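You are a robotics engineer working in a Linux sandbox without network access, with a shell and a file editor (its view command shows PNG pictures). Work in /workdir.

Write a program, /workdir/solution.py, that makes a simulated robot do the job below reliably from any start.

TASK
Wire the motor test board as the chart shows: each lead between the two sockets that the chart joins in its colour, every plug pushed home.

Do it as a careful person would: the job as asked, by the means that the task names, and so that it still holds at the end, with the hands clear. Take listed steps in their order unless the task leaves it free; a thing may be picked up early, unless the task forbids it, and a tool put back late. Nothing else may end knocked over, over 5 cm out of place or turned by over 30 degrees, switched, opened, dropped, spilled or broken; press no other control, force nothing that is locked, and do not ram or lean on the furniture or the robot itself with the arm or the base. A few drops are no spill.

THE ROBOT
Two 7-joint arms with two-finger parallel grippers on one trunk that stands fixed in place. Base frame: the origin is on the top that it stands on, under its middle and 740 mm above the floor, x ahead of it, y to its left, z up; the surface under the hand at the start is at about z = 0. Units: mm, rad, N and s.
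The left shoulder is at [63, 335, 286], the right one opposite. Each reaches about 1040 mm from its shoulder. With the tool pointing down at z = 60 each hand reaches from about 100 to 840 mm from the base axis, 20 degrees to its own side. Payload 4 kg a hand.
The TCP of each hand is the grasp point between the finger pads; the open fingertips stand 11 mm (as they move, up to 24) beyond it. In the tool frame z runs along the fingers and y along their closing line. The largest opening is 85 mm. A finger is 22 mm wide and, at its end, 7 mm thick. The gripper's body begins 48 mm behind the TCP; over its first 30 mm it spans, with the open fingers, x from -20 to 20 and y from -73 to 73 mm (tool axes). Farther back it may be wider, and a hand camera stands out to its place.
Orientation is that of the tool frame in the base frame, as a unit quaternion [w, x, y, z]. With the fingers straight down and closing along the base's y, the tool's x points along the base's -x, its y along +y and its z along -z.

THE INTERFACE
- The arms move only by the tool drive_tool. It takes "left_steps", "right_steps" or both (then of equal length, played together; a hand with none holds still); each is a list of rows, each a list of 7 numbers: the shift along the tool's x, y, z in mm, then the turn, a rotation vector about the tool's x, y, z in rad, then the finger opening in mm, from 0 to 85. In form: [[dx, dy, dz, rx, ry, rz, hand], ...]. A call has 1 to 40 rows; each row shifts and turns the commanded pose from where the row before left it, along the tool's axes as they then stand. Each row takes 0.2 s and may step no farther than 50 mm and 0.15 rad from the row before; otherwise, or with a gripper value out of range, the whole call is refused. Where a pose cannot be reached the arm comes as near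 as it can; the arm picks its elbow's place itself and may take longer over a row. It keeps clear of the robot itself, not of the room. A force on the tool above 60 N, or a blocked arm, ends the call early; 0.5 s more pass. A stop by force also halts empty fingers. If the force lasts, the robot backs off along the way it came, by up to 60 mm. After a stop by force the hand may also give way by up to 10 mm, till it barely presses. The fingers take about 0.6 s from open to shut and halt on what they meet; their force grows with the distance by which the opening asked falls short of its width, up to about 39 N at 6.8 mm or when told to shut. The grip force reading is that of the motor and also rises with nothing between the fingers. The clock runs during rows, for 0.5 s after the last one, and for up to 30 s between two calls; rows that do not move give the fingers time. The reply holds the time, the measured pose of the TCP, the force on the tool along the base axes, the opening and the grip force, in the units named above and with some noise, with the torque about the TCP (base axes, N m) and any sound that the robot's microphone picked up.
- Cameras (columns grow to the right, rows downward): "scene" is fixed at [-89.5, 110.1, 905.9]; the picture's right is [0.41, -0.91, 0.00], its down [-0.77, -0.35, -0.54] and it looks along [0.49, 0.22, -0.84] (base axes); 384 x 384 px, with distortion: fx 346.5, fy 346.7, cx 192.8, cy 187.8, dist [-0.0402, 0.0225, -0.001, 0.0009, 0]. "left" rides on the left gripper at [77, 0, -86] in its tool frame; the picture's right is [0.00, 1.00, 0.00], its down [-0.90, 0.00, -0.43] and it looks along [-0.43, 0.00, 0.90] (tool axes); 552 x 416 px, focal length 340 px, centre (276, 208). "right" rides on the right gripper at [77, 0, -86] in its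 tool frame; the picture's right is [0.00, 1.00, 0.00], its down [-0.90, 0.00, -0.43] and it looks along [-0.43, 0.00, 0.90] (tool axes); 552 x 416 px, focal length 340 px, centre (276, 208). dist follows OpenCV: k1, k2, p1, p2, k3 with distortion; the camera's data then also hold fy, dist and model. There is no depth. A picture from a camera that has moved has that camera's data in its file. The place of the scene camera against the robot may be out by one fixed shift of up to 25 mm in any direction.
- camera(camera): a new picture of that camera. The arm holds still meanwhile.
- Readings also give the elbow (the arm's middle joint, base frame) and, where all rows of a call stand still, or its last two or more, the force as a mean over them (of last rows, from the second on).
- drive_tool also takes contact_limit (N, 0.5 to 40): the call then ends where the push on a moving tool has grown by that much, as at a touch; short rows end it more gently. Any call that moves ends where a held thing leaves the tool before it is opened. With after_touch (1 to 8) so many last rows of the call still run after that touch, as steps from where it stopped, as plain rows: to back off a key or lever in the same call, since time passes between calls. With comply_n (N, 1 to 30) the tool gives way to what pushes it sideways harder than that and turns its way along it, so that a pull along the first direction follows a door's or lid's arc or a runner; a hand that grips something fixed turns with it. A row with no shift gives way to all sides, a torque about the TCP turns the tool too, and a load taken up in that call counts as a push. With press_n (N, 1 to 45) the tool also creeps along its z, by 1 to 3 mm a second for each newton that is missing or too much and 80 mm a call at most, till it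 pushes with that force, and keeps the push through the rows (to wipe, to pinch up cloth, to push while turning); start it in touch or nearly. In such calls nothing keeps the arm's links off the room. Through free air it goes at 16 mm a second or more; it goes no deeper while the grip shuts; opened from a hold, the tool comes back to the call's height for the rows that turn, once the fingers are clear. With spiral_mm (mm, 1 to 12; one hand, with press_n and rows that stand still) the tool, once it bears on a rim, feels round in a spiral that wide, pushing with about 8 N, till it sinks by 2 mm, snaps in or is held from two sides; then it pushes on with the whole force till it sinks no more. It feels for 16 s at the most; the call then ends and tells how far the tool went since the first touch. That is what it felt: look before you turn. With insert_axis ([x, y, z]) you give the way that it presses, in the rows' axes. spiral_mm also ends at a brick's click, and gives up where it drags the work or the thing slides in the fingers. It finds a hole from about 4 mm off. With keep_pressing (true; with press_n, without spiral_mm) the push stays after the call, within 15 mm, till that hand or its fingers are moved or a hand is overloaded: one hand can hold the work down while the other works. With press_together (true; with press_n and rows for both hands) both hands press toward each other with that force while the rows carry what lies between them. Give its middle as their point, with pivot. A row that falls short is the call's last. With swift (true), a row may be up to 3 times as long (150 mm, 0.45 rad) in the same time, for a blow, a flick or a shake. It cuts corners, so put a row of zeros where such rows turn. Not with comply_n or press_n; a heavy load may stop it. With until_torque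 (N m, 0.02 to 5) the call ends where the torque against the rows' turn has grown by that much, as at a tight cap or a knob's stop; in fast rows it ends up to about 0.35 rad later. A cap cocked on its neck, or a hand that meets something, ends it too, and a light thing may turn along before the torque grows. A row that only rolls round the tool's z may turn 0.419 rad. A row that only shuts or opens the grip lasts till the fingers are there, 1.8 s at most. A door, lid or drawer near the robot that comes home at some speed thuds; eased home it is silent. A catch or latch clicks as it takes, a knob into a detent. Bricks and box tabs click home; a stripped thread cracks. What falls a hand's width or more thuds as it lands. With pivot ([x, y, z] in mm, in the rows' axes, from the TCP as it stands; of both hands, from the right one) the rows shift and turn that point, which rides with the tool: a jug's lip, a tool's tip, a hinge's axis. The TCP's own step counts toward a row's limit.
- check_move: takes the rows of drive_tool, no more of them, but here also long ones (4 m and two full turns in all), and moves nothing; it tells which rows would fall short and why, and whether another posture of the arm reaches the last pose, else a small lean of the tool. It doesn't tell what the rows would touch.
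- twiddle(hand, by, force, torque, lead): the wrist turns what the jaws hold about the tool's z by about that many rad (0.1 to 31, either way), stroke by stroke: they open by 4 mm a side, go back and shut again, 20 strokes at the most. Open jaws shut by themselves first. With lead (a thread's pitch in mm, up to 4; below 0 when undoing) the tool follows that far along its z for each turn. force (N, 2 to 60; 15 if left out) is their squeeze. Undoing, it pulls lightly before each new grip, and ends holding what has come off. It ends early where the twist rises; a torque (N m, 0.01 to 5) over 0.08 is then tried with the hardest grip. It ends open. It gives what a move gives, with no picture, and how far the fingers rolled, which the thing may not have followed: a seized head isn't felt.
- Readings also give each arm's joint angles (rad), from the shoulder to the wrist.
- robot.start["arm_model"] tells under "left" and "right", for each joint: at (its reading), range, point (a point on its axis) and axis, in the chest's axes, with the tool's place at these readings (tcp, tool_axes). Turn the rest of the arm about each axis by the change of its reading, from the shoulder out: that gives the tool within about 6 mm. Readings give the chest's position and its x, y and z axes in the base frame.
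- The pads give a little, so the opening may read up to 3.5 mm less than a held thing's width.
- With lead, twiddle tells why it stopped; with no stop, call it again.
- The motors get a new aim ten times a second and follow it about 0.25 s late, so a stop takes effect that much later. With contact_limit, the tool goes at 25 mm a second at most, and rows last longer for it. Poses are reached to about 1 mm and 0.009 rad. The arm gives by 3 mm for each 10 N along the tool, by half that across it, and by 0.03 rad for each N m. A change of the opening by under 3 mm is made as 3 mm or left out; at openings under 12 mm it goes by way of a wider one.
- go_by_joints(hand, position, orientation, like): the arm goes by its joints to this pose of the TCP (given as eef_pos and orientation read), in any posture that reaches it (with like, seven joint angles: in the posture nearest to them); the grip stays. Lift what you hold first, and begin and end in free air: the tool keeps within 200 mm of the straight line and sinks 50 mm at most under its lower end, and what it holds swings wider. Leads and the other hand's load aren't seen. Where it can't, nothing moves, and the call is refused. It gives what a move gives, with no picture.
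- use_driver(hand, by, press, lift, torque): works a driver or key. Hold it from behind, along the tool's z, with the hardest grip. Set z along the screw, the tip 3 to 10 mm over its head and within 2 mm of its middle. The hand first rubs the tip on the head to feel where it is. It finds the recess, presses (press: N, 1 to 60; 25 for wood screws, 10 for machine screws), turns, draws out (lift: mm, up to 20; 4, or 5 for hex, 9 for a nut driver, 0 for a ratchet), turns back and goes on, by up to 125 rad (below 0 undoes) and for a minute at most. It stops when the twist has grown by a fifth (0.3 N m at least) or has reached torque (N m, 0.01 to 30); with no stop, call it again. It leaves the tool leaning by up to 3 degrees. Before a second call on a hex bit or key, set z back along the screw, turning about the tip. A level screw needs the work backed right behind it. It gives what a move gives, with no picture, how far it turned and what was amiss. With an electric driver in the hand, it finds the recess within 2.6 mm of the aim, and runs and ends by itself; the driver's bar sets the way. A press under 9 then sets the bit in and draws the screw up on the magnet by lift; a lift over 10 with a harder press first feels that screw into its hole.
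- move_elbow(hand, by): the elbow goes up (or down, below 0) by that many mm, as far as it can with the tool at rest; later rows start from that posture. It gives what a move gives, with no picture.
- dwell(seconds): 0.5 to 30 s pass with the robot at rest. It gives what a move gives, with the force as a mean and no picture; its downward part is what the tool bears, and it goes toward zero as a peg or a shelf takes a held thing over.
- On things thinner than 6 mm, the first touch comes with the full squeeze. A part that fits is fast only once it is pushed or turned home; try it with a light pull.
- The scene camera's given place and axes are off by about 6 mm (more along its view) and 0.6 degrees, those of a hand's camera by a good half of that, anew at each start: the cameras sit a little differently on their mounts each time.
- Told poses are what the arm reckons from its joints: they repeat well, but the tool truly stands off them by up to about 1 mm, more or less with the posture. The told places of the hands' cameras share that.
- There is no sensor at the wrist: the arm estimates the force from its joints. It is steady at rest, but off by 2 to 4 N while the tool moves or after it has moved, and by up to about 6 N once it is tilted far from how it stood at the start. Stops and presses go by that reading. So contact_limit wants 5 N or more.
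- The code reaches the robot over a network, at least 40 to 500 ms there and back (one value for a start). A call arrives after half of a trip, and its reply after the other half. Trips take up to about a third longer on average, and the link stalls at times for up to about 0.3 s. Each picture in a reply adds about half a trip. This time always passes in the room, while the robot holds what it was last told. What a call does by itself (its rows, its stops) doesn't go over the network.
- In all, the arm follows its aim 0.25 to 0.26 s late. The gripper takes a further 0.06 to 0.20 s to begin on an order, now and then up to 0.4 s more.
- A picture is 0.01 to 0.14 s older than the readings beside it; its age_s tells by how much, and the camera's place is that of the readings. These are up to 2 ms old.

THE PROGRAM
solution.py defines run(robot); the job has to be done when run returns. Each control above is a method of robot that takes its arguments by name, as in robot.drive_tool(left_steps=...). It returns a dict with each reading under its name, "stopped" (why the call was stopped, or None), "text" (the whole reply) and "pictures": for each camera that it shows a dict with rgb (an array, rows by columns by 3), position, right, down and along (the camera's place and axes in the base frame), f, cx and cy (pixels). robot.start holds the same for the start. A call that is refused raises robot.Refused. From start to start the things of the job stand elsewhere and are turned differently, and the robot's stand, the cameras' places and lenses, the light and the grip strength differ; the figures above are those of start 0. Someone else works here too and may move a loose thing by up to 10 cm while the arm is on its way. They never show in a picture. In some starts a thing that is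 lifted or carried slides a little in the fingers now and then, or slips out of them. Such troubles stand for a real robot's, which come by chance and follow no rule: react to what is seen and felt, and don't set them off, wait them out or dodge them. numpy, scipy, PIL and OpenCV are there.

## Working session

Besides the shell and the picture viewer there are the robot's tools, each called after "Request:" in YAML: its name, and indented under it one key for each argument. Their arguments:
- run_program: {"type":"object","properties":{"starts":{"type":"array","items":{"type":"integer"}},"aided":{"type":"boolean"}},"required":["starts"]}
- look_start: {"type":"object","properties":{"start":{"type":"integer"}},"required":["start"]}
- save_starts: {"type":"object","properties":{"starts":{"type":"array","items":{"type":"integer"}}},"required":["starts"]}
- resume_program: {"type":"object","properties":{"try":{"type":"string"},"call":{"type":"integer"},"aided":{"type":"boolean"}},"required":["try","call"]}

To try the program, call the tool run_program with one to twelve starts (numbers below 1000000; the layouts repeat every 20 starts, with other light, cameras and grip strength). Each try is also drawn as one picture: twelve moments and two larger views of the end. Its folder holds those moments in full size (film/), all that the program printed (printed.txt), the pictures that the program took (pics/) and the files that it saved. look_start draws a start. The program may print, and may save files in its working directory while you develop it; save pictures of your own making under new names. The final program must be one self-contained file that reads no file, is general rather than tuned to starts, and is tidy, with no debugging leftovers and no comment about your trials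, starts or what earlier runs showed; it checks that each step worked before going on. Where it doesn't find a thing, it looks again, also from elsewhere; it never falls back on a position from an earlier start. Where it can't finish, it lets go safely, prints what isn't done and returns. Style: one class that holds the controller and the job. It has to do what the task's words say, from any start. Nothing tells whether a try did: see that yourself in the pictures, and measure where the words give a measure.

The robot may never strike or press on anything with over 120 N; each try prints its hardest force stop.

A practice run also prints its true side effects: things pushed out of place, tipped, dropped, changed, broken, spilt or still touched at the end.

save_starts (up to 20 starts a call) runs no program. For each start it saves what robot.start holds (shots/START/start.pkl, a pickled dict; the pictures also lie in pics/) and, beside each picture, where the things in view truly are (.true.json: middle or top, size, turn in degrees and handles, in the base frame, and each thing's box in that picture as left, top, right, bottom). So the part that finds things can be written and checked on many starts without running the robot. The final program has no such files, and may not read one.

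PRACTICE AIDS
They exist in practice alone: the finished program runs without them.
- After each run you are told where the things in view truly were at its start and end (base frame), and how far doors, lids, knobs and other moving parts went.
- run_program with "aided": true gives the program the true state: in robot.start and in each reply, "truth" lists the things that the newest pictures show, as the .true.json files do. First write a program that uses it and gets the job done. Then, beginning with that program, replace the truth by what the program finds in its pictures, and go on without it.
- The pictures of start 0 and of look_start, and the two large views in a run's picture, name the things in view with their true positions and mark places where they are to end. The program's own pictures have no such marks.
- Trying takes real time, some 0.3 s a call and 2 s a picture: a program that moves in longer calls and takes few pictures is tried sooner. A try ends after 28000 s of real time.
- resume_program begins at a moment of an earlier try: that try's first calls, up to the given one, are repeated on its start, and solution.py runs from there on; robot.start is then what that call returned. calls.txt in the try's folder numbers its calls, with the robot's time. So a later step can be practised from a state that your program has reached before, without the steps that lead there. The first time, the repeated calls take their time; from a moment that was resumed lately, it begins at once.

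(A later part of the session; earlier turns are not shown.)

```bash
cd /workdir/dev; cat src/20_board.py src/25_plug.py
```

```text
def dark_spots(view, plane, low, high):
    """Where dark discs of a socket's size lie in a plane (a pose), between two of its corners."""
    step = 1.5
    flat = np.stack(np.meshgrid(*(np.arange(a, b, step) for a, b in zip(low, high))), -1)
    pixels = project(view, flat @ plane[:3, :2].T + plane[:3, 3])
    level = np.log(sample(view.rgb.min(2), pixels) + 10)
    steps = []
    for way in heading(around(12))[:, 1::-1] / step:
        inner, outer = (np.roll(level, np.round(-way * r).astype(int), (0, 1)) for r in (5.5, 11.0))
        steps.append(outer - inner)
    score = ndimage.uniform_filter(np.sort(steps, 0)[2:6].mean(0), 2) * in_picture(view, pixels, 6)
    peaks = (score == ndimage.maximum_filter(score, 11)) & (score > 0.35)
    return flat[peaks][np.argsort(-score[peaks])[:30]]


def socket_spots(view):
    return dark_spots(view, posed(np.eye(3), UP * BOARD_TOP), (-50, -550), (900, 750))


def match_board(spots):
    """The board's (x, y, yaw) that explains most spots, and how many it explains."""
    best, found = 0, None
    model, seen = SOCKET_XY @ [1, 1j], spots @ [1, 1j]
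    for a, b in itertools.combinations(seen, 2):
        if abs(b - a) < 60:
            continue
        spans = model[None] - model[:, None]
        for i, j in zip(*np.nonzero(np.abs(np.abs(spans) - abs(b - a)) < 2 + 0.03 * abs(b - a))):
            turn = (b - a) / spans[i, j]
            gaps = np.abs((a + (model - model[i]) * turn)[:, None] - seen)
            hit = gaps.min(1) < 4
            if hit.sum() > best:
                own, other = model[hit], seen[gaps.argmin(1)[hit]]
                yaw = np.angle(np.vdot(own - own.mean(), other - other.mean()))
                middle = other.mean() - own.mean() * np.exp(1j * yaw)
                best, found = hit.sum(), np.array([middle.real, middle.imag, yaw])
    return found, best


def socket_pixel(view, near):
    """The pixel of the middle of the socket near this point, from its rim; None if unclear."""
    grey = view.rgb.mean(2)
    ways = heading(around(32))
    terms = np.column_stack([ways[:, :2], np.ones(32)])
    middle = np.array(near, float)
    for span in (4.0, 2.5, 2.0):
        radii = SOCKET_RADIUS + np.linspace(-span, span, 25)
        pixels = project(view, middle + ways[:, None] * radii[:, None])
        if not in_picture(view, pixels).all():
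            return None
        profile = sample(grey, pixels)
        rise = np.maximum(np.diff(profile), 0) ** 2
        rim = rise @ (radii[1:] + radii[:-1]) / 2 / (rise.sum(1) + 1e-6)
        good = profile[:, -1] > 1.3 * profile[:, 2]
        for _ in range(3):
            if good.sum() < 18:
                return None
            fit = np.linalg.lstsq(terms[good], rim[good], rcond=None)[0]
            miss = np.abs(rim - terms @ fit)
            good &= miss < max(0.3, 2.5 * np.median(miss[good]))
        middle[:2] += fit[:2]
    if good.sum() < 20 or miss[good].mean() > 0.3 or abs(fit[2] - SOCKET_RADIUS) > 0.8:
        return None
    return project(view, middle)


def on_board(board, points):
    """Points of the board's frame in the base frame."""
    return np.asarray(points, float) @ yawed(board[2]).T + [board[0], board[1], 0]


def to_board(board, points):
    return (np.asarray(points, float) - [board[0], board[1], 0]) @ yawed(board[2])


def socket_places(board):
    return on_board(board, np.column_stack([SOCKET_XY, np.full(len(SOCKET_XY), BOARD_TOP)]))


def fit_board(views, board):
    """The board's place and each hand camera's mounting error, from the sockets in these views."""
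    def unpack(x):
        return x[:3] / [1, 1, 1000], {"left": x[3:9], "right": x[9:]}

    def misses(x, sightings):
        board, errors = unpack(x)
        places = socket_places(board)
        gaps = [(project(corrected(view, errors[view.hand]), places[seen]) - pixels).ravel() / 0.5
                for view, seen, pixels in sightings]
        return np.concatenate(gaps + [x[3:] / np.tile([5, 5, 5, 9, 9, 9], 2)])

    sightings = []
    for view in views:
        own, count = match_board(socket_spots(view))
        if count < 8 or length(own[:2] - board[:2]) > 25:
            continue
        pixels = [socket_pixel(view, place) for place in socket_places(own)]
        seen = [i for i, pixel in enumerate(pixels) if pixel is not None]
        if len(seen) >= 4:
            sightings.append((view, seen, np.array([pixels[i] for i in seen])))
    if any(sum(view.hand == hand for view, _, _ in sightings) < 2 for hand in HANDS):
        raise Trouble("the board's sockets are not seen clearly enough")
    start = np.concatenate([board * [1, 1, 1000], np.zeros(12)])
    return unpack(least_squares(misses, start, loss="soft_l1", args=(sightings,)).x)


def board_shift(view, board):
    """How far the sockets in a close view stand off their reckoned places."""
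    places = socket_places(board)
    places = places[length(places - view.position) < 220]
    sightings = [(place, pixel) for place in places if (pixel := socket_pixel(view, place)) is not None]
    if not sightings:
        return np.zeros(3)
    places, pixels = map(np.array, zip(*sightings))
    return least_squares(lambda shift: np.append((project(view, places + shift) - pixels) / 0.5, shift / 0.8),
                         np.zeros(3), loss="soft_l1").x


def board_white(views, board):
    """How white looks in these views of the board, scaled to a green of 1."""
    x, y = combinations(np.arange(-110, 20, 6), np.arange(-120, 121, 6))
    face = on_board(board, np.column_stack([x, y, np.full(len(x), BOARD_TOP)]))
    colours = np.concatenate([sample(view.rgb, project(view, face)) for view in views])
    colours = colours[colours[:, 1] > 0.7 * np.percentile(colours[:, 1], 70)]
    if np.mean(colours.max(1) < 245) > 0.1:
        colours = colours[colours.max(1) < 245]
    return np.median(colours / colours[:, 1:2], 0) / CREAM


def chart_pairs(view, board):
    """The two sockets that the chart joins in each colour; None if it cannot be read."""
    for lean, scale in itertools.product((0.35, 0.15, 0.55), (1.22, 1.28, 1.16, 1.34, 1.1, 1.04)):
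        rise = yawed(board[2]) @ [np.sin(lean), 0, np.cos(lean)]
        plane = posed(frame(np.cross(rise, heading(board[2] + np.pi / 2)), rise), on_board(board, [300, 0, 150]))
        spots = dark_spots(view, plane, (-150, -230), (150, 230))
        layout, count = match_board(spots / scale)
        if count < 10 or abs(layout[2]) > 0.3:
            continue
        gaps = length(socket_places(layout)[:, None, :2] - spots / scale)
        seen = gaps.min(1) < 6
        pixels = project(view, spots[gaps.argmin(1)[seen]] @ plane[:3, :2].T + plane[:3, 3])
        warp = cv2.findHomography(SOCKET_XY[seen], pixels)[0]
        rings = SOCKET_XY[:, None, None] + np.multiply.outer([3.0, 11.0], heading(around(16))[:, :2])
        colours = sample(view.rgb, cv2.perspectiveTransform(rings.reshape(1, -1, 2), warp).reshape(rings.shape))
        dots = 160 * np.median(colours[:, 0], 1) / (np.percentile(colours[:, 1], 65, 1) + 1)
        likes = np.array([likeness(dots, colour) for colour in COLOURS])
        pairs = {colour: [name for name, best, like in zip(SOCKETS, likes.argmax(0), likes.max(0))
                          if best == index and like > 0.3] for index, colour in enumerate(COLOURS)}
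        if all(len(pair) == 2 for pair in pairs.values()):
            return pairs
    return None


# Places about a plug (along its pin, across it) that have its colour (+) or have not (-).
PLUG_PATTERN = np.array(
    [[along, across, 0.8 / 8] for along in (-10.5, -3.5, 3.5, 10.5) for across in (-3, 3)]
    + [[along, 0, 0.2 / 2] for along in (-19, -24)]
    + [[along, across, -0.6 / 6] for along in (-10, 0, 10) for across in (-12, 12)]
    + [[22, across, -0.3 / 3] for across in (-3, 0, 3)] + [[-26, across, -0.1 / 2] for across in (-7, 7)])


def plug_scores(views, colour, middles, pins):
    """How well plugs with these middles and pin directions match each view; nan outside it."""
    scores = []
    for view in views:
        across = unit(np.cross(pins, middles - view.position))
        points = middles[:, None] + pins[:, None] * PLUG_PATTERN[:, :1] + across[:, None] * PLUG_PATTERN[:, 1:2]
        score = sample(coloured(view, colour), project(view, points)) @ PLUG_PATTERN[:, 2]
        scores.append(np.where(in_sight(view, middles), score, np.nan))
    return np.array(scores)


def in_sight(view, points):
    """Whether points lie in the picture, and not where the open fingers show in it."""
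    pixels = project(view, points)
    aside, below = np.abs(pixels[..., 0] - view.centre[0]), pixels[..., 1] - view.centre[1]
    return in_picture(view, pixels, 10) & ((below < 45) | (aside < 100))


def agreed(scores):
    """The views' mean score, lowered by their worst one and where few of them see the place."""
    count = np.isfinite(scores).sum(0)
    worst = np.nan_to_num(scores, nan=1.0).min(0)
    return (np.nansum(scores, 0) + worst * (count > 0)) / (count + 1 + 0.3 * (count < len(scores)))


def find_plugs(views, colour, places, pins, most=2, least=0.3):
    """The best plugs of a colour among these places and pin directions, as (score, middle, pin)."""
    hits = agreed(np.array([np.where(in_sight(view, places), sample(coloured(view, colour), project(view, places)), np.nan)
                            for view in views]))
    places = places[hits > 0.25]
    if not len(places):
        return []
    places = places[::-(-len(places) // 12000)]
    scores = np.array([agreed(plug_scores(views, colour, places, np.broadcast_to(pin, places.shape))) for pin in pins])
    pins, scores = pins[scores.argmax(0)], scores.max(0)
    found = []
    while len(found) < most and scores.max() > least:
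        best = scores.argmax()
        found.append((scores[best], places[best], pins[best]))
        scores[length(places - places[best]) < 26] = 0
    return found


def plug_outline(eye):
    """Points on the edges of a plug as seen from eye (in its frame): place, way outwards, and
    whether the plug's colour ends there."""
    points, ways, ends = [], [], []
    for along, (a, b) in enumerate(((1, 2), (0, 2), (0, 1))):
        for signs in itertools.product((-1, 1), repeat=2):
            corner = np.zeros(3)
            corner[[a, b]] = signs * (BODY_HALF[[a, b]] - BEVEL)
            facing = signs * unit(eye - corner)[[a, b]]
            inner = facing.min() > 0.3
            if facing.max() > 0 and (inner or facing.min() < 0):
                way = unit(np.cross(np.eye(3)[along], eye - corner))
                way *= np.sign(way @ corner)
                edge = corner + BEVEL * (unit(np.sign(corner)) if inner else way)
                for share in np.linspace(-0.75, 0.75, 7 if along == 2 else 4):
                    points.append(edge + np.eye(3)[along] * BODY_HALF[along] * share)
                    ways.append(way)
                    ends.append(not inner)
    across = unit(np.cross(UP, eye))
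    onward = np.cross(unit(eye), across)
    for along, way in [*itertools.product((21, 23, 25), (across, -across))] + [(PIN_TIP - PIN_RADIUS, onward)] * 2:
        points.append(UP * along + way * PIN_RADIUS)
        ways.append(way)
        ends.append(False)
    return np.array(points), np.array(ways), np.array(ends)


def plug_edges(view, colour, plug, reach):
    """The outline's points, their image normals, the edges found near them and how clear those are."""
    points, ways, ends = plug_outline((view.position - plug[:3, 3]) @ plug[:3, :3])
    pixels = project(view, placed(plug, points))
    normals = project(view, placed(plug, points + ways)) - pixels
    scale, normals = length(normals).mean(), unit(normals)
    offsets = np.arange(-16, 16.1, 0.5)
    lines = pixels[:, None] + normals[:, None] * offsets[:, None]
    shades = np.sqrt(sample(cv2.GaussianBlur(view.rgb, (0, 0), 0.6), lines) + 10)
    own = sample(coloured(view, colour), lines)
    change = length(np.roll(shades, 1, 1) - np.roll(shades, -1, 1))
    border = np.where(ends[:, None], 0.1 + np.maximum(np.roll(own, 4, 1) - np.roll(own, -4, 1), 0), 0.5)
    window = np.where(ends, reach, min(reach, 1.0))[:, None] * scale + 0.5
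    strength = change * border * np.exp(-(offsets / window) ** 2 / 2) * (np.abs(offsets) < 14)
    peak = offsets[strength.argmax(1)]
    near = change ** 3 * (np.abs(offsets - peak[:, None]) < 1.1) + 1e-9
    shift = near @ offsets / near.sum(1)
    clear = np.tanh(strength.max(1) / 0.5) * np.where(ends, 1.0, 0.5) * in_picture(view, pixels, 4)
    return points, normals, pixels + normals * shift[:, None], clear


def fit_plug(views, colour, plug, leeway, expected=None):
    """Fit a plug's pose to its edges in the views. It is held to the expected pose (else the
    first) by leeway: mm along and rad about that pose's own axes. Gives the pose and its support."""
    expected = plug if expected is None else expected
    back = np.linalg.inv(expected) @ plug
    state = np.concatenate([back[:3, 3], turn_of(back[:3, :3])])
    nudges = np.vstack([np.zeros(6), np.eye(6) * 1e-3])
    for reach in (2.5, 2.0, 1.4, 1.0, 0.7, 0.7):
        poses = expected @ posed(turned((state + nudges)[:, 3:]), (state + nudges)[:, :3])
        edges = [plug_edges(view, colour, poses[0], reach) for view in views]
        misses = np.concatenate([dot(project(view, placed(poses, points)) - found, normals)
                                 for view, (points, normals, found, _) in zip(views, edges)], 1)
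        clear = np.concatenate([edge[3] for edge in edges])
        slopes, step = (misses[1:] - misses[0]).T / 1e-3, np.zeros(6)
        for _ in range(3):
            weights = clear / (1 + ((misses[0] + slopes @ step) / reach) ** 2)
            step = -np.linalg.solve((slopes.T * weights) @ slopes + np.diag(np.power(leeway, -2.0)),
                                    (slopes.T * weights) @ misses[0] + state * np.power(leeway, -2.0))
        state += step
    support = weights.sum() / sum(len(edge[3]) for edge in edges)
    return expected @ posed(turned(state[3:]), state[:3]), support


def lying_plugs(views, colour, board, low, high):
    """The plugs of a colour that lie between two corners (board frame), on the table or the board."""
    x, y, z = combinations(np.arange(low[0], high[0], 2.5), np.arange(low[1], high[1], 2.5), [8.0, BOARD_TOP + 8])
    places = np.column_stack([x, y, z])
    raised = np.all(np.abs(places[:, :2]) < BOARD_HALF + 3, 1)
    free = box_gaps(places, np.concatenate([BOARD_BOXES[1:], BENCH_BOXES[1:]])) > 2
    places = on_board(board, places[free & (raised == (z > BOARD_TOP))])
    plugs = []
    for score, middle, pin in find_plugs(views, colour, places, heading(around(32)), most=3):
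        seeing = [view for view in views if in_sight(view, middle)]
        plug, support = fit_plug(seeing, colour, posed(frame(pin, UP), middle - 2 * UP), [2, 4, 4, 0.3, 0.04, 0.03])
        plugs.append(SimpleNamespace(pose=plug, score=score, support=support))
    return plugs


def hanging_plug(views, colour, centre):
    """The pose of the plug that hangs near this place; None if none is seen."""
    span = np.arange(-84, 85, 4)
    places = centre + np.column_stack(combinations(span, span, np.arange(-52, 61, 4)))
    tilt, way = combinations(np.radians([15, 30, 45]), around(10))
    pins = np.vstack([-UP, heading(way) * np.sin(tilt)[:, None] - UP * np.cos(tilt)[:, None]])
    for _, middle, pin in find_plugs(views, colour, places, pins, most=1, least=0.45):
        rolled = posed(frame(pin, heading(np.radians([0, 30, 60]))), middle)
        fits = [fit_plug(views, colour, plug, [5, 5, 5, 0.25, 0.25, 0.3]) for plug in rolled]
        return max(fits, key=lambda fit: fit[1])[0]
    return None


def plug_height(views, colour, socket, azimuths):
    """How far a plug that stands in a socket is from home, its pose, and the support for that."""
    azimuths, heights = combinations(azimuths, [0, 4, 8, 13])
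    starts = posed(frame(-UP, heading(azimuths)), socket + np.outer(BODY_HALF[2] + heights, UP))
    fits = [fit_plug(views, colour, plug, [0.3, 0.3, 3, 0.02, 0.02, 0.2]) for plug in starts]
    plug, support = max(fits, key=lambda fit: fit[1])
    return plug[2, 3] - socket[2] - BODY_HALF[2], plug, support


def strangers(view, colour, plug):
    """The share of the ground on and beside a lying plug that other leads take up."""
    y, z = combinations(np.arange(-22, 23, 2), np.arange(-14, 15, 2))
    pixels = project(view, placed(plug, np.column_stack([0 * y, y, z])))
    return np.mean(np.max([sample(coloured(view, other), pixels) for other in COLOURS if other != colour], 0) > 0.5)
```

```bash
cd /workdir/dev; cat src/30_arm.py src/80_class.py
```

```text
def posture(shoulder, poses):
    """The arm with its elbow up at these tool poses; ease is below 0 where it is cramped or short."""
    along = poses[..., :3, 2]
    wrist = poses[..., :3, 3] - WRIST * along
    reach, swing = length(wrist - shoulder), bearing(wrist - shoulder)
    span = np.clip(reach, 150, UPPER_ARM + FOREARM - 1)
    rise = (np.arcsin((wrist - shoulder)[..., 2] / reach)
            + np.arccos((UPPER_ARM ** 2 + span ** 2 - FOREARM ** 2) / (2 * UPPER_ARM * span)))
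    upper = heading(swing) * np.cos(rise)[..., None] + UP * np.sin(rise)[..., None]
    elbow = shoulder + UPPER_ARM * upper
    fore = unit(wrist - elbow)
    hinge, bend, side = np.cross(UP, heading(swing)), unit(np.cross(fore, along)), -poses[..., :3, 1]
    twist = np.arctan2(dot(np.cross(hinge, bend), fore), dot(hinge, bend))
    flex = np.arccos(np.clip(dot(fore, along), -1, 1))
    roll = np.arctan2(dot(np.cross(bend, side), along), dot(bend, side))
    joints = np.stack([-swing, np.pi / 2 - rise, 0 * rise, np.arccos(dot(upper, fore)), twist, flex, roll], -1)
    ease = np.min([(reach - 275) / 300, (722 - reach) / 300, flex - 0.3, 1.92 - flex,
                   2.97 - np.abs(roll), 2.3 - np.abs(twist)], 0)
    return SimpleNamespace(joints=joints, elbow=elbow, wrist=wrist, swing=swing, roll=roll, ease=ease)


def arm_balls(shoulder, poses):
    """Middles and radii of balls that fill the hand and its arm."""
    arm = posture(shoulder, poses)
    share = np.arange(6)[:, None] / 6
    links = [a[..., None, :] * (1 - share) + b[..., None, :] * share
             for a, b in ((arm.wrist, arm.elbow), (arm.elbow, shoulder))]
    return (np.concatenate([placed(poses, HAND_BALLS[:, :3])] + links, -2),
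            np.concatenate([HAND_BALLS[:, 3], np.full(12, 50.0)]))


def finger_points(opening):
    """Points on the outsides of the fingers, in the tool frame."""
    corners = FINGER_CORNERS + np.outer(np.interp(FINGER_CORNERS[:, 2], [-70, -30], [0.1, 0.5]), [0, opening, 0])
    return np.concatenate([corners * [x, y, 1] for x in (-1, 0, 1) for y in (-1, 1)])


def box_gaps(points, boxes):
    """Each point's distance from the nearest box; below 0 inside one."""
    beyond = np.maximum(boxes[:, 0] - points[..., None, :], points[..., None, :] - boxes[:, 1])
    return (length(np.maximum(beyond, 0)) + np.minimum(beyond.max(-1), 0)).min(-1)


def ball_gaps(one, other):
    gaps = length(one[0][..., :, None, :] - other[0][..., None, :, :])
    return (gaps - one[1][:, None] - other[1]).min((-1, -2))


def yaw_between(shoulder, start, goal, roll=None):
    """The turn about the vertical from start to goal that keeps the last joint off its stop."""
    first, last = posture(shoulder, start), posture(shoulder, goal)
    rough = last.swing - last.roll - first.swing + (first.roll if roll is None else roll)
    return rough + wrap(azimuth_of(goal) - azimuth_of(start) - rough)


def yaw_tied(start, goal, pivots):
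    """The turn about the vertical that keeps the back of the hand, and its cable, towards a pivot."""
    first, last = bearing(start[..., :3, 3] - pivots[0]), bearing(goal[..., :3, 3] - pivots[1])
    return wrap(last - first) + wrap(azimuth_of(goal) - last) - wrap(azimuth_of(start) - first)


def between(start, goal, yaw, shares, pivots=None):
    """Poses on the way from start to goal: straight, or swung round a pivot (its first and last place)."""
    azimuth = azimuth_of(start)
    first, last = yawed(-azimuth) @ start[:3, :3], yawed(-azimuth - yaw) @ goal[:3, :3]
    axes = yawed(azimuth + yaw * shares) @ first @ turned(np.outer(shares, turn_of(first.T @ last)))
    a, b = start[:3, 3], goal[:3, 3]
    if pivots is None:
        return posed(axes, a + np.outer(shares, b - a))
    a, b = a - pivots[0], b - pivots[1]
    swing = wrap(bearing(b) - bearing(a))
    spokes = (yawed(swing * shares) @ (a + np.outer(shares, yawed(-swing) @ b - a))[..., None])[..., 0]
    return posed(axes, pivots[0] + np.outer(shares, pivots[1] - pivots[0]) + spokes)


def rows_along(poses, opening):
    """The rows of drive_tool that lead through these poses from the first on."""
    steps = np.linalg.inv(poses[:-1]) @ poses[1:]
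    return np.column_stack([steps[:, :3, 3], turn_of(steps[:, :3, :3]), np.full(len(steps), opening)])


def viewing_poses(target, distance, sight):
    """Tool poses whose camera sees the target from about this direction, and how far off it each is."""
    off, way, roll = combinations(np.radians([0, 12, 24, 36, 48]), around(8), around(16))
    basis = frame(sight, np.array([0.6, 0.8, 0.0]))
    sights = (heading(way) * np.sin(off)[:, None] + UP * np.cos(off)[:, None]) @ basis.T
    axes = frame(sights, heading(roll) @ basis.T) @ frame(unit(CAMERA_AXES @ [0, -0.15, 1]), np.eye(3)[0]).T
    return posed(axes, target - distance * sights, CAMERA_AT), off


def station(centre, azimuth, turn, lean, out, up):
    side = azimuth + np.radians(turn)
    return posed(leaning(side, np.radians(lean)), centre + heading(side) * out + UP * up)


def backed(poses, by):
    """These tool poses, drawn back along the fingers."""
    return shifted(poses, -by * poses[..., :3, 2])


def holding(slant, middle):
    """A plug's poses in the tool frame, with its pin slanted from the fingers towards the camera."""
    return posed(turned(np.multiply.outer(slant, [0, 1, 0])), middle)


def slant_of(hold):
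    return np.arctan2(hold[0, 2], hold[2, 2])


def insertable(hold):
    """Whether a plug held like this sits firmly and can go home before the fingers meet the board."""
    across, _, along = (FINGERTIP - hold[:3, 3]) @ hold[:3, :3]
    return abs(slant_of(hold) - SLANT) < 0.28 and 2 < along < BODY_HALF[2] - 1.2 and 2 < across < 17


def crowded(gaps, need, want):
    """A cost for clearances: 0 from the wanted one on, 100 or more below the needed one."""
    return np.maximum(1 - gaps / want, 0) + 100 * (gaps < need) * (1 + (need - gaps) / want)


class Wiring:
    """The robot's controller, and the job of wiring the board."""

    def __init__(self, robot):
        self.robot = robot
        self.now = robot.start
        chest, axes = np.array(self.now["chest position"]), np.array(self.now["chest axes"])
        self.shoulder = {h: chest + np.array(self.now["arm_model"][h]["point"][1]) @ axes for h in HANDS}
        self.opening = {hand: 85.0 for hand in HANDS}
        self.camera_error = {hand: np.zeros(6) for hand in HANDS}
        self.white = {hand: np.ones(3) for hand in HANDS}
        self.rest_pose = {}
        self.board = None       # x, y and yaw
        self.chart = {}         # colour: its two sockets
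        self.places = {}        # hand: the places where it could take a hanging plug
        self.hang = {}          # hand: where a plug hangs for it to take, and from which side it comes
        self.overview = []      # the latest views of the table
        self.colour = None      # the lead in work
        self.held = {}          # hand: the pose of its plug in the tool frame
        self.plugged = set()    # sockets that have their plug
        self.shunned = []       # places where a plug could not be picked up

    # Readings

    def pose(self, hand):
        w, x, y, z = self.now[f"{hand}_orientation"]
        return posed(Rotation.from_quat([x, y, z, w]).as_matrix(), np.array(self.now[f"{hand}_eef_pos"], float))

    def roll(self, hand):
        return self.now[f"{hand}_joint angles"][6] * JOINT_SIGNS[hand][6]

    def width(self, hand):
        return self.now[f"{hand}_gripper_width"]

    def picture(self, hand):
        picture = self.robot.camera(camera=hand)["pictures"][hand]
        view = corrected(view_of(picture, hand), self.camera_error[hand])
        view.white = self.white[hand]
        return view

    def socket(self, name):
        return on_board(self.board, [*SOCKETS[name], BOARD_TOP])

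    def dangling(self, hand):
        """Whether a lead hangs free from this hand."""
        return list(self.held) == [hand] and not self.plugged & set(self.chart[self.colour])

    # Planning

    def room(self, hand, poses, opening, floor=-1.0):
        """How far the hand and its arm are, at each pose, from the things that rise above a floor."""
        middles, radii = arm_balls(self.shoulder[hand], poses)
        trunk = (length(middles[..., :2]) - radii - 60).min(-1)
        if self.board is None:
            return trunk
        plugs = [[[x - half, y - half, 0], [x + half, y + half, BOARD_TOP + height]]
                 for x, y in map(SOCKETS.get, self.plugged) for half, height in ((7, 28), (3, 40))]
        boxes = np.concatenate([BOARD_BOXES, BENCH_BOXES, np.reshape(plugs, (-1, 2, 3))])
        boxes = boxes[boxes[:, 1, 2] > floor]
        bulk = box_gaps(to_board(self.board, middles), boxes) - radii
        fingers = box_gaps(to_board(self.board, placed(poses, finger_points(opening))), boxes)
        return np.minimum(trunk, np.minimum(bulk.min(-1), fingers.min(-1)))

    def apart(self, poses):
        """How far the two arms are from each other at these poses (one or many a hand)."""
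        return ball_gaps(*(arm_balls(self.shoulder[hand], poses[hand]) for hand in HANDS))

    def winding(self, poses):
        """The direction from the right hand to the left one (0 if that is to the left), and a number that pairs
        of poses share if the hands can carry a lead from one to the other with no wrist meeting its stop."""
        direction = wrap(bearing(poses["left"][..., :3, 3] - poses["right"][..., :3, 3]) - np.pi / 2)
        number = 0
        for hand, outwards in zip(HANDS, (direction + np.pi / 2, direction - np.pi / 2)):
            arm = posture(self.shoulder[hand], poses[hand])
            azimuth = outwards + wrap(azimuth_of(poses[hand]) - outwards)
            number = 10 * number + np.round((azimuth - arm.swing + arm.roll) / (2 * np.pi))
        return direction, number

    def awkward(self, hand, poses, opening, need=10.0, want=30.0, floor=-1.0):
        """A cost for each pose: 0 if easy and roomy, 100 or more if not to be used."""
        return (crowded(posture(self.shoulder[hand], poses).ease, 0, 0.25)
                + crowded(self.room(hand, poses, opening, floor), need, want))

    def ways(self, goals, starts=None, step=40.0, gentle=False, pivot=None):
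        """Each hand's poses, row by row, from where it is (or from starts) to its goal. One hand goes
        straight or round a pivot; two swing round their middle, so that a lead between them stays slack."""
        rolls = {hand: None if starts else self.roll(hand) for hand in goals}
        starts = starts or {hand: self.pose(hand) for hand in goals}
        if len(goals) == 2:
            pivots = [np.mean([end[h][:3, 3] for h in HANDS], 0) for end in (starts, goals)]
            swings = {h: (yaw_tied(starts[h], goals[h], pivots), pivots) for h in goals}
        else:
            swings = {h: (yaw_between(self.shoulder[h], starts[h], goals[h], rolls[h]),
                          None if pivot is None else [pivot] * 2) for h in goals}
        count = 1
        while True:
            shares = np.linspace(0, 1, count + 1)
            if gentle:
                shares = (1 - np.cos(np.pi * shares)) / 2
            ways = {h: between(starts[h], goals[h], yaw, shares, pivots) for h, (yaw, pivots) in swings.items()}
            rows = np.concatenate([rows_along(way, 0) for way in ways.values()])
            excess = max(length(rows[:, :3]).max() / step, length(rows[:, 3:6]).max() / 0.145)
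            if excess <= 1:
                return ways
            count = max(count + 1, int(count * excess))

    def ways_through(self, stops, **options):
        """The hands' ways from where they are through these stops (each a pose for every hand)."""
        ways = {hand: self.pose(hand)[None] for hand in stops[0]}
        for index, stop in enumerate(stops):
            if any(np.abs(stop[hand] - way[-1]).max() > 0.01 for hand, way in ways.items()):
                legs = self.ways(stop, stops[index - 1] if index else None, **options)
                ways = {hand: np.concatenate([way, legs[hand][1:]]) for hand, way in ways.items()}
        return ways

    def route(self, hand, goal):
        """The best way for one hand to a far pose, over whatever is between, and its cost."""
        start, other = self.pose(hand), self.pose(OTHER[hand])
        options = []
        for height, turning in itertools.product((0, 150, 230, 320, 400, 470), ("on the way", "first", "last")):
            first, last = (shifted(pose, UP * max(height - pose[2, 3], 0)) for pose in (start, goal))
            swing = bearing(last[:3, 3] - self.shoulder[hand]) - bearing(first[:3, 3] - self.shoulder[hand])
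            middle = {"on the way": first, "first": posed(leaning(azimuth_of(last) - swing), first[:3, 3]),
                      "last": posed(leaning(azimuth_of(first) + swing), last[:3, 3])}[turning]
            stops = [{hand: stop} for stop in (first, middle, last, goal)]
            way = self.ways_through(stops, pivot=self.shoulder[hand], gentle=self.dangling(hand))[hand]
            ends = np.minimum(length(way[:, :3, 3] - start[:3, 3]), length(way[:, :3, 3] - goal[:3, 3]))
            gaps = np.minimum(self.room(hand, way, self.opening[hand]), self.apart({hand: way, OTHER[hand]: other}))
            wanted = np.minimum(min(gaps[0], gaps[-1]) + ends / 4, 35)
            faults = (np.maximum(wanted - gaps, 0).max() + self.brushing(hand, way) / 2
                      + 40 * np.maximum(-posture(self.shoulder[hand], way).ease, 0).max()
                      + 100 * (gaps.min() < min(gaps[0], gaps[-1], 0) - 1))
            options.append((way, faults + len(way) / 10))
            if faults == 0:
                break
        return min(options, key=lambda option: option[1])

    def brushing(self, hand, way):
        """How far the fingers, or a lead that hangs from them, dip among things as they move sideways."""
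        if self.board is None or len(way) < 2:
            return 0.0
        lowest = way[:, :3, 3] - (60 * way[:, :3, 0] + 250 * UP if self.dangling(hand) else 25 * UP)
        lowest = to_board(self.board, lowest)
        leads = [[[*-BOARD_HALF, 0], [*BOARD_HALF, 150 if self.plugged else 90]]]
        dips = np.maximum(30 - box_gaps(lowest[1:], np.concatenate([leads, BENCH_BOXES])), 0)
        return (dips * (length(np.diff(lowest[:, :2], axis=0)) > 8)).max()

    def hindrance(self, ways):
        """The cost of the worst pose along the ways of one hand or both."""
        poses = {hand: ways.get(hand, self.pose(hand)) for hand in HANDS}
        costs = [self.awkward(hand, way, 12, need=2, want=14, floor=BOARD_TOP) for hand, way in ways.items()]
        return (sum(costs) + crowded(self.apart(poses), 5, 25)).max()

    # Moving

    def drive(self, ways, **options):
        """Lead the hands along their ways; tells why the move was stopped, or None."""
        rows = {hand: rows_along(way, self.opening[hand]) for hand, way in ways.items()}
        for first in range(0, min(map(len, rows.values())), 40):
            self.now = self.robot.drive_tool(
                **{f"{hand}_steps": steps[first:first + 40].tolist() for hand, steps in rows.items()}, **options)
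            if any(self.width(hand) < 8 for hand in self.held):
                raise Trouble("a plug has slipped from the fingers")
            if self.now["stopped"]:
                return self.now["stopped"]
        return None

    def arrived(self, hand, goal):
        miss = np.linalg.inv(goal) @ self.pose(hand)
        return length(miss[:3, 3]) < 4 and length(turn_of(miss[:3, :3])) < 0.04

    def follow(self, ways):
        """Lead the hands along their ways, and see that they get to the end."""
        goals = {hand: way[-1] for hand, way in ways.items()}
        for _ in range(2):
            stopped = self.drive(ways)
            if stopped:
                raise Trouble(f"a move was stopped: {stopped}")
            if all(self.arrived(hand, goal) for hand, goal in goals.items()):
                return
            self.raise_elbows(goals)
            ways = self.ways(goals)
        raise Trouble("a hand fell short of its pose")

    def move(self, hand, goal, **options):
        self.follow(self.ways({hand: goal}, **options))

    def raise_elbows(self, hands):
        for hand in hands:
            sag = posture(self.shoulder[hand], self.pose(hand)).elbow[2] - self.now[f"{hand}_elbow"][2]
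            if sag > 25:
                self.now = self.robot.move_elbow(hand=hand, by=float(sag))

    def travel(self, hand, goal):
        """Take one hand to a far pose, and see that its elbow is up there."""
        if not self.arrived(hand, goal):
            way, cost = self.route(hand, goal)
            if cost >= 100:
                raise Trouble(f"no free way for the {hand} hand")
            self.drive({hand: way})
        self.raise_elbows([hand])
        arm = posture(self.shoulder[hand], goal)
        if length(self.now[f"{hand}_elbow"] - arm.elbow) > 120 or not self.arrived(hand, goal):
            self.settle(hand, goal)

    def settle(self, hand, goal):
        """Go by the joints to a pose nearby, into the posture with the elbow up."""
        x, y, z, w = Rotation.from_matrix(goal[:3, :3]).as_quat()
        like = posture(self.shoulder[hand], goal).joints * JOINT_SIGNS[hand]
        try:
            self.now = self.robot.go_by_joints(hand=hand, position=goal[:3, 3].tolist(),
                                               orientation=[w, x, y, z], like=like.tolist())
        except self.robot.Refused:
            pass
        if not self.arrived(hand, goal):
            raise Trouble(f"the {hand} hand cannot reach its pose")

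    def grip(self, hand, opening):
        self.opening[hand] = float(opening)
        if opening > 0:
            self.held.pop(hand, None)
        self.now = self.robot.drive_tool(**{f"{hand}_steps": [[0, 0, 0, 0, 0, 0, self.opening[hand]]]})

    def press(self, hand, force, **options):
        """Push straight down with this force."""
        down = -self.pose(hand)[2, :3]
        self.drive({hand: np.array([self.pose(hand)] * 7)}, press_n=force, insert_axis=down.tolist(), **options)

    def rest(self, hand):
        """Take the hand out of the way, high up on its own side."""
        if hand not in self.rest_pose:
            swing, radius, twist = combinations(np.radians(np.arange(-75, 76, 15)), [320, 400], [-1.6, 0, 1.6])
            places = self.shoulder[hand] + heading(swing) * radius[:, None] + UP * 70
            poses = posed(leaning(swing + twist), places)
            away = np.minimum(length(places[:, :2] - self.board[:2]), 520)
            costs = self.awkward(hand, poses, 85, 20, 60) - away / 300 + abs(twist) / 20
            self.rest_pose[hand] = poses[costs.argmin()]
        self.travel(hand, self.rest_pose[hand])

    def look(self, target, distance, sight=-UP, hands=HANDS, roll=None):
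        """A picture of the target from about this direction, by the hand that has it easiest."""
        poses, off = viewing_poses(target, distance, unit(sight))
        options = []
        for hand in hands:
            rolls = posture(self.shoulder[hand], poses).roll
            costs = (self.awkward(hand, poses, 85, 20, 60) + 2 * off + 100 * (poses[:, 2, 2] > -0.45)
                     + length(poses[:, :3, 3] - self.pose(hand)[:3, 3]) / 1500
                     + (np.abs(rolls - self.roll(hand)) / 8 if roll is None else np.abs(rolls - roll)))
            options.append((costs.min(), hand, poses[costs.argmin()]))
        cost, hand, pose = min(options, key=lambda option: option[0])
        if cost >= 100:
            raise Trouble("no pose to look from")
        if self.board is not None:
            self.rest(OTHER[hand])
        self.opening[hand] = 85.0
        self.travel(hand, pose)
        return self.picture(hand)

    # The board and the chart

    def find_board(self):
        """Find the board, and learn from its sockets how each hand's camera truly sits."""
        middle = sum(self.pose(hand)[:3, 3] for hand in HANDS) / 2 * [1, 1, 0]
        elsewhere = (self.look(middle + shift, 450, hands=[hand]) for shift, hand in (
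            ([-130, 0, 0], HANDS[int(middle[1] < 0)]), ([-100, 220, 0], "left"), ([-100, -220, 0], "right"),
            ([60, 120, 0], "left"), ([60, -120, 0], "right")))
        first = (view_of(self.robot.start["pictures"][hand], hand) for hand in HANDS)
        for view in itertools.chain(first, elsewhere):
            board, count = match_board(socket_spots(view))
            if count >= 9:
                self.board = board
                break
        else:
            raise Trouble("the board is not to be seen")
        target = on_board(self.board, [-15, 0, BOARD_TOP])
        views = {}
        for hand in HANDS:
            rolls = np.array([2.3, 0.8, -0.8, -2.3]) * (1 if self.roll(hand) > 0 else -1)
            views[hand] = [self.look(target, 290, hands=[hand], roll=roll) for roll in rolls]
        self.board, self.camera_error = fit_board(views["left"] + views["right"], self.board)
        self.white = {hand: board_white(views[hand], self.board) for hand in HANDS}

    def read_chart(self):
        for distance, aside, down in ((420, 0, 0.75), (380, 0.3, 0.6), (380, -0.3, 0.6), (340, 0, 0.5)):
            sight = yawed(self.board[2]) @ [1, aside, -down]
            self.chart = chart_pairs(self.look(on_board(self.board, [290, 0, 130]), distance, sight), self.board)
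            if self.chart:
                return
        raise Trouble("the chart cannot be read")
```

```bash
cd /workdir/dev; cat src/85_pick.py src/90_job.py src/99_run.py
```

```text
    # Picking a lead up

    def survey(self):
        spots = ((-40, -240), (120, -240), (120, 260), (-40, 260))
        self.overview = [self.look(on_board(self.board, [x, y, 0]), 420) for x, y in spots]

    def best_pick(self, plugs, views, hands):
        """The best of the ways to take one of these lying plugs from above: cost, hand, tool pose and plug."""
        leans = np.radians([0, -18, 15])
        corner = FINGERTIP[0] * np.sin(np.abs(leans))
        depth = FINGERTIP[2] - (1.5 - corner) / np.cos(leans)
        holds = holding(np.pi / 2 + leans, np.column_stack([6 * np.sign(leans), 0 * leans, depth]))
        options = [(100, None, None, None)]
        for plug, hand in itertools.product(plugs, hands):
            middle = plug.pose[:3, 3]
            poses = posed(frame(plug.pose[:3, 2] * [1, 1, 0], UP), middle) @ np.linalg.inv(holds)
            floor = BOARD_TOP if middle[2] > BOARD_TOP else 0
            clutter = min(strangers(view, self.colour, plug.pose) for view in views if in_sight(view, middle))
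            costs = (self.awkward(hand, poses, 22, 1, 20, floor) + self.awkward(hand, shifted(poses, 150 * UP), 85) / 2
                     + 3 * np.abs(leans) + 25 * clutter + 8 * max(0.8 - plug.score, 0) + 8 * max(0.35 - plug.support, 0)
                     + 5 * sum(length(middle - place) < 20 for place in self.shunned))
            options.append((costs.min(), hand, poses[costs.argmin()], plug.pose))
        return min(options, key=lambda option: option[0])

    def plug_near(self, views, place, reach):
        """The lying plug of the lead in work that these views show near a place."""
        middle = to_board(self.board, place)[:2]
        plugs = [plug for plug in lying_plugs(views, self.colour, self.board, middle - reach, middle + reach)
                 if plug.score > 0.5]
        if not plugs:
            self.shunned.append(place)
            raise Trouble(f"the {self.colour} plug is not where it was seen")
        return max(plugs, key=lambda plug: plug.score + plug.support)

    def pick(self):
        """Take the lead by a plug from above, and lift it till it hangs."""
        if not self.overview:
            self.survey()
        plugs = lying_plugs(self.overview, self.colour, self.board, (-330, -480), (330, 480))
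        _, hand, pose, plug = self.best_pick([plug for plug in plugs if plug.score > 0.45], self.overview, HANDS)
        if hand is None:
            raise Trouble(f"no {self.colour} plug is seen within reach")
        self.rest(OTHER[hand])
        self.opening[hand] = 85.0
        for height, reach in ((150, 110), (45, 20)):
            self.travel(hand, shifted(pose, UP * height))
            views = [self.picture(hand)]
            _, _, pose, plug = self.best_pick([self.plug_near(views, plug[:3, 3], reach)], views, [hand])
            if pose is None:
                raise Trouble(f"the {self.colour} plug cannot be reached")
        self.opening[hand] = 22.0
        self.move(hand, shifted(pose, UP * 20), step=8)
        blocked = self.drive(self.ways({hand: pose}, step=4), contact_limit=9)
        if not blocked or self.pose(hand)[2, 3] < pose[2, 3] + 2:
            self.grip(hand, 0)
        if not 10 < self.width(hand) < 14:
            self.shunned.append(plug[:3, 3])
            self.grip(hand, 22)
            raise Trouble(f"the fingers missed the {self.colour} plug")
        self.held[hand] = np.linalg.inv(pose) @ plug
        lifted = posed(leaning(bearing(plug[:3, 2])), plug[:3, 3] - 100 * plug[:3, 2] + 290 * UP)
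        self.follow(self.ways_through([{hand: shifted(pose, UP * 60)}, {hand: lifted}], step=25, gentle=True))

    # Passing it between the hands

    def hanging_places(self, taker):
        """For each side from which this hand may come, the roomiest place for it to watch and take a hanging plug."""
        x, y, z, azimuth = combinations(np.arange(-200, 201, 40), np.arange(-360, 361, 40), [130, 170, 210], around(24))
        centres = on_board(self.board, np.column_stack([x, y, z]))
        ground = to_board(self.board, centres - np.multiply.outer([0, 1.3, 2], heading(azimuth) * z[:, None]))
        gaps = box_gaps(ground * [1, 1, 0], np.concatenate([BOARD_BOXES, BENCH_BOXES[1:]]))
        costs = np.hypot(x, y) / 500 + crowded(gaps, -999, 70).sum(0) / 2 + 100 * ((gaps[0] < 70) & (z < 200))

        def poses(hand, stand):
            return station(centres[costs < 100], azimuth[costs < 100] + np.pi * (hand != taker), *stand)

        holder, takes, holds = OTHER[taker], (*REACH_IN, *WATCH, LET_GO, ABREAST), (HOLD_FLAT, HOLD_UPRIGHT, ABREAST)
        for hand, stand in [*itertools.product([taker], takes), *itertools.product([holder], holds)]:
            costs[costs < 100] += self.awkward(hand, poses(hand, stand), 85, 15, 50)
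        for pair in [*itertools.product(takes[:-1], [HOLD_UPRIGHT]), (ABREAST, ABREAST)]:
            costs[costs < 100] += crowded(self.apart({taker: poses(taker, pair[0]), holder: poses(holder, pair[1])}), 5, 30)
        best = costs.reshape(-1, 24).argmin(0) * 24 + np.arange(24)
        abreast = {hand: station(centres[best], azimuth[best] + np.pi * (hand != taker), *ABREAST) for hand in HANDS}
        return SimpleNamespace(centres=centres[best], azimuths=azimuth[best], costs=costs[best], abreast=abreast)

    def stand(self, hand, stand, taker):
        centre, azimuth = self.hang[taker]
        return station(centre, azimuth + np.pi * (hand != taker), *stand)

    def watch(self, hand):
        """Look at the hanging plug from two sides in turn till it is still; gives its pose and the last views."""
        views, last = [], None
        for stand in WATCH * 7:
            self.travel(hand, self.stand(hand, stand, hand))
            views = [*views[-1:], self.picture(hand)]
            plug = hanging_plug(views, self.colour, self.hang[hand][0]) if len(views) == 2 else None
            if plug is not None and last is not None and length(plug[:3, 3] - last[:3, 3]) < 2:
                return plug, views
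            last = plug
        raise Trouble(f"no {self.colour} plug is seen to hang still")

    def reach_for(self, hand, plug):
        """The best tool pose for taking a hanging plug pin down."""
        turn, slant = combinations(np.radians(np.arange(-60, 61, 5)), SLANT + np.radians([0, 6, 12]))
        side = heading(self.hang[hand][1] + turn)
        faces = posed(frame(plug[:3, 2], side), plug[:3, 3])
        poses = faces @ np.linalg.inv(holding(slant, GRIP_POINT))
        askew = np.abs(wrap(4 * bearing(faces[:, :3, 0] @ plug[:3, :3]))) / 4
        gaps = self.apart({hand: poses, OTHER[hand]: self.pose(OTHER[hand])})
        costs = (self.awkward(hand, poses, 85) + self.awkward(hand, backed(poses, 30), 85) + crowded(gaps, 5, 20)
                 + 8 * askew ** 2 + np.abs(turn) + 5 * (slant - SLANT))
        if costs.min() >= 100:
            raise Trouble(f"the hanging {self.colour} plug cannot be reached")
        return poses[costs.argmin()]

    def take(self, hand):
        """Take the plug that hangs from the other hand, pin down."""
        holder = OTHER[hand]
        self.opening[hand] = 85.0
        flat = slant_of(self.held[holder]) > 1
        self.travel(holder, self.stand(holder, HOLD_FLAT if flat else HOLD_UPRIGHT, hand))
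        plug, views = self.watch(hand)
        self.move(hand, backed(self.reach_for(hand, plug), 30), step=25)
        plug, _ = fit_plug([*views, self.picture(hand)], self.colour, plug, [3, 3, 3, 0.15, 0.15, 0.2])
        self.move(hand, self.reach_for(hand, plug), step=10)
        plug, _ = fit_plug([self.picture(hand)], self.colour, plug, [3, 3, 3, 0.03, 0.03, 0.1])
        self.grip(hand, 0)
        if not 10 < self.width(hand) < 13.5:
            self.grip(hand, 85)
            raise Trouble(f"the fingers missed the hanging {self.colour} plug")
        hold = np.linalg.inv(self.pose(hand)) @ plug
        self.held[hand] = holding(slant_of(hold), hold[:3, 3] * [1, 0, 1])
        self.check_hold(hand, self.picture(hand))

    def check_hold(self, hand, view):
        """See how the plug sits in the fingers now."""
        expected = self.pose(hand) @ self.held[hand]
        plug, _ = fit_plug([view], self.colour, expected, [2, 0.7, 2, 0.02, 0.03, 0.02])
        self.held[hand] = np.linalg.inv(self.pose(hand)) @ plug

    def high(self, poses):
        """These poses of both hands, lifted together so that they clear the plugged leads."""
        highest = max(pose[2, 3] for pose in poses.values())
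        return {hand: shifted(pose, UP * max(250 - highest, 0)) for hand, pose in poses.items()}

    def come_abreast(self, taker):
        stops = [self.high({hand: self.pose(hand) for hand in HANDS}),
                 {hand: self.stand(hand, ABREAST, taker) for hand in HANDS}]
        self.follow(self.ways_through(stops, step=25))

    def hand_over(self, hand):
        """Let this hand's plug go, so that it hangs from the other hand."""
        self.come_abreast(hand)
        goals = {hand: self.stand(hand, LET_GO, hand), OTHER[hand]: self.stand(OTHER[hand], HOLD_UPRIGHT, hand)}
        self.follow(self.ways(goals, step=25))
        self.grip(hand, 85)
        self.move(hand, backed(self.pose(hand), 50), step=15)

    # Plugging it in

    def seats(self, hand, socket):
        """Tool poses all round that have the hand's plug home in a socket, and what each costs."""
        plugs = posed(frame(-UP, heading(around(36))), self.socket(socket) + UP * BODY_HALF[2])
        poses = plugs @ np.linalg.inv(self.held.get(hand, holding(SLANT, GRIP_POINT)))
        return poses, sum(self.awkward(hand, backed(poses, by), 19, 1, 14, BOARD_TOP) for by in (0, 60))

    def waiting_poses(self, seat):
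        """Poses behind or beside a hand at its seat, for the hand with the lead's other plug; and their costs."""
        aside, slope, turn, lean = combinations(np.radians(np.arange(-90, 91, 30)), np.radians([25, 40, 55]),
                                                np.radians(np.arange(-90, 91, 30)), np.radians([15, 32]))
        way = azimuth_of(seat) + np.pi + aside
        places = placed(seat, GRIP_POINT[None]) + 130 * (heading(way) * np.cos(slope)[:, None] + np.outer(np.sin(slope), UP))
        return posed(leaning(way + turn, lean), places, GRIP_POINT), (aside ** 2 + turn ** 2) / 3 + abs(slope - 0.7)

    def second_seats(self, hand, socket, first, starts):
        """The seats of a lead's second plug, and what it costs to get there round the first from each start."""
        anchor = self.socket(first)
        seats, costs = self.seats(hand, socket)
        yaws = yaw_between(self.shoulder[hand], starts, seats)
        before, after = bearing(starts[..., :3, 3] - anchor), bearing(seats[:, :3, 3] - anchor)
        facing = wrap(azimuth_of(starts) - before) + yaws - wrap(after - before)
        return seats, costs + facing ** 2 / 4 + np.abs(yaws) / 3 + 100 * (np.abs(facing) > 3.7)

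    def first_seats(self):
        """The ways to begin plugging in, best first: cost, hand, socket, and its seat with the other's waiting pose."""
        sockets = self.chart[self.colour]
        options = []
        for hand, (first, second) in itertools.product(HANDS, (sockets, sockets[::-1])):
            other = OTHER[hand]
            seats, seat_costs = self.seats(hand, first)
            for seat, seat_cost in zip(seats[seat_costs < 100], seat_costs[seat_costs < 100]):
                waits, costs = self.waiting_poses(seat)
                costs += (seat_cost + self.second_seats(other, second, first, waits[:, None])[1].min(1)
                          + self.awkward(other, waits, 12) + length(waits[:, :3, 3] - self.socket(second)) / 150
                          + crowded(self.apart({hand: seat, other: waits}), 10, 40))
                options += [(costs[i], hand, first, {hand: seat, other: waits[i]}) for i in np.argsort(costs)[:4]]
        return sorted((option for option in options if option[0] < 100), key=lambda option: option[0])

    def choose_places(self):
        """Choose where the lead is passed between the hands, to suit the way it will be plugged in."""
        windings = {hand: self.winding(places.abreast) for hand, places in self.places.items()}
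        best = 100
        for cost, _, _, poses in self.first_seats():
            direction, number = self.winding(poses)
            costs = {hand: self.places[hand].costs / 2 + np.abs(directions - direction) / 3 + 100 * (numbers != number)
                     for hand, (directions, numbers) in windings.items()}
            cost += sum(map(min, costs.values()))
            if cost < best:
                best = cost
                self.hang = {hand: (places.centres[costs[hand].argmin()], places.azimuths[costs[hand].argmin()])
                             for hand, places in self.places.items()}
        if best == 100:
            raise Trouble(f"no way to bring the {self.colour} lead to its sockets")

    def plan_first(self):
        """The best start from where the hands are: cost, hand, socket, and both hands' ways to just above there."""
        _, number = self.winding({hand: self.pose(hand) for hand in HANDS})
        best = 50, None, None, None
        for cost, hand, socket, poses in self.first_seats():
            if cost < best[0] - 0.5 and self.winding(poses)[1] == number:
                top, goals = ({**poses, hand: shifted(poses[hand], UP * height)} for height in (50, 22))
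                ways = self.ways_through([self.high(top), goals], step=25)
                cost += self.hindrance(ways) / 2 + len(ways[hand]) / 40
                best = (cost, hand, socket, ways) if cost < best[0] else best
        return best

    def plug_first(self):
        self.come_abreast(list(self.held)[-1])
        _, hand, socket, ways = self.plan_first()
        if hand is None:
            raise Trouble(f"no way to bring the {self.colour} lead to its sockets")
        self.follow(ways)
        self.insert(hand, socket)

    def plug_second(self, hand, socket, first):
        """Bring the remaining plug round the first one to its socket."""
        self.rest(OTHER[hand])
        anchor = self.socket(first)
        rise = np.sqrt(140 ** 2 - length(self.socket(socket) - anchor) ** 2)
        seats, costs = self.second_seats(hand, socket, first, self.pose(hand))
        plans = []
        for index in np.argsort(costs)[:14]:
            stops = [{hand: shifted(seats[index], UP * height)} for height in (rise, 22)]
            ways = self.ways_through(stops, step=15, pivot=anchor)
            plans.append((costs[index] + self.hindrance(ways) / 2 + len(ways[hand]) / 20, ways))
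        cost, ways = min(plans, key=lambda plan: plan[0])
        if cost >= 50:
            raise Trouble(f"no way to bring the {self.colour} plug to {socket}")
        self.follow(ways)
        self.insert(hand, socket)

    def hover(self, hand, place):
        """Set the held plug upright with its tip just over a place."""
        plug = posed(frame(-UP, self.pose(hand)[:3, 0]), place + UP * (PIN_TIP + 6))
        self.move(hand, plug @ np.linalg.inv(self.held[hand]), step=10)

    def tip(self, hand):
        return placed(self.pose(hand) @ self.held[hand], UP[None] * PIN_TIP)[0]

    def set_in(self, hand, socket):
        """Bring the pin into the socket. A touch on the rim tells how far from the camera it truly is."""
        self.hover(hand, self.socket(socket))
        view = self.picture(hand)
        self.check_hold(hand, view)
        place = self.socket(socket) + board_shift(view, self.board)
        for last in (False, True):
            if not insertable(self.held[hand]):
                raise Trouble(f"the {self.colour} plug has shifted in the fingers")
            self.hover(hand, place)
            self.drive(self.ways({hand: shifted(self.pose(hand), -12 * UP)}, step=2), contact_limit=6)
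            depth = place[2] - self.tip(hand)[2]
            if depth > 4:
                return
            sight = self.tip(hand) - placed(self.pose(hand), CAMERA_AT[None])[0]
            if last or abs(depth) < 0.5:
                break
            self.held[hand][:3, 3] += sight * depth / sight[2] @ self.pose(hand)[:3, :3]
            self.move(hand, shifted(self.pose(hand), 4 * UP))
        self.press(hand, 15, spiral_mm=6)

    def insert(self, hand, socket):
        """Set the plug into the socket below it, push it home and let go."""
        self.raise_elbows([hand])
        self.set_in(hand, socket)
        for force in (22, 32, 42):
            self.press(hand, force)
            view = self.picture(hand)
            place = self.socket(socket) + board_shift(view, self.board)
            proud, _, _ = plug_height([view], self.colour, place, [azimuth_of(self.pose(hand))])
            if proud > 10:
                raise Trouble(f"the {self.colour} plug has not found socket {socket}")
            if proud < 1:
                break
        self.grip(hand, 19)
        self.plugged.add(socket)
        self.move(hand, backed(self.pose(hand), 60), step=12)
        self.picture(hand)
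        self.move(hand, backed(self.pose(hand), 90), step=25)

    # The job

    def advance(self):
        """Do the next step with the lead in work."""
        sockets = self.chart[self.colour]
        done = [socket for socket in sockets if socket in self.plugged]
        unfit = [hand for hand, hold in self.held.items() if not insertable(hold)]
        if not self.held:
            if done:
                raise RuntimeError("unplug")
            self.choose_places()
            self.pick()
        elif done:
            self.plug_second(*self.held, *set(sockets) - set(done), *done)
        elif len(self.held) == 1:
            self.take(OTHER[next(iter(self.held))])
        elif unfit:
            self.hand_over(unfit[0])
        else:
            self.plug_first()

    def regroup(self):
        """After a trouble: see what the hands still hold, and bring them clear."""
        self.overview = []
        for hand in HANDS:
            if self.opening[hand] == 0 and self.width(hand) < 8:
                self.grip(hand, 22)
        for hand in HANDS:
            if self.pose(hand)[2, 3] < 100:
                self.drive(self.ways({hand: backed(self.pose(hand), 30)}, step=10))

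    def wire(self, colour):
        self.colour, self.shunned = colour, []
        troubles = 0
        while troubles < 5 and not self.plugged >= set(self.chart[colour]):
            try:
                self.advance()
            except Trouble as trouble:
                print(f"{trouble}; trying again")
                troubles += 1
                self.regroup()

    def work(self):
        self.find_board()
        self.read_chart()
        self.places = {hand: self.hanging_places(hand) for hand in HANDS}
        for colour in sorted(self.chart, key=lambda c: max(abs(SOCKETS[s][1] - 17) for s in self.chart[c])):
            self.wire(colour)
        for hand in HANDS:
            self.rest(hand)


def run(robot):
    Wiring(robot).work()
```

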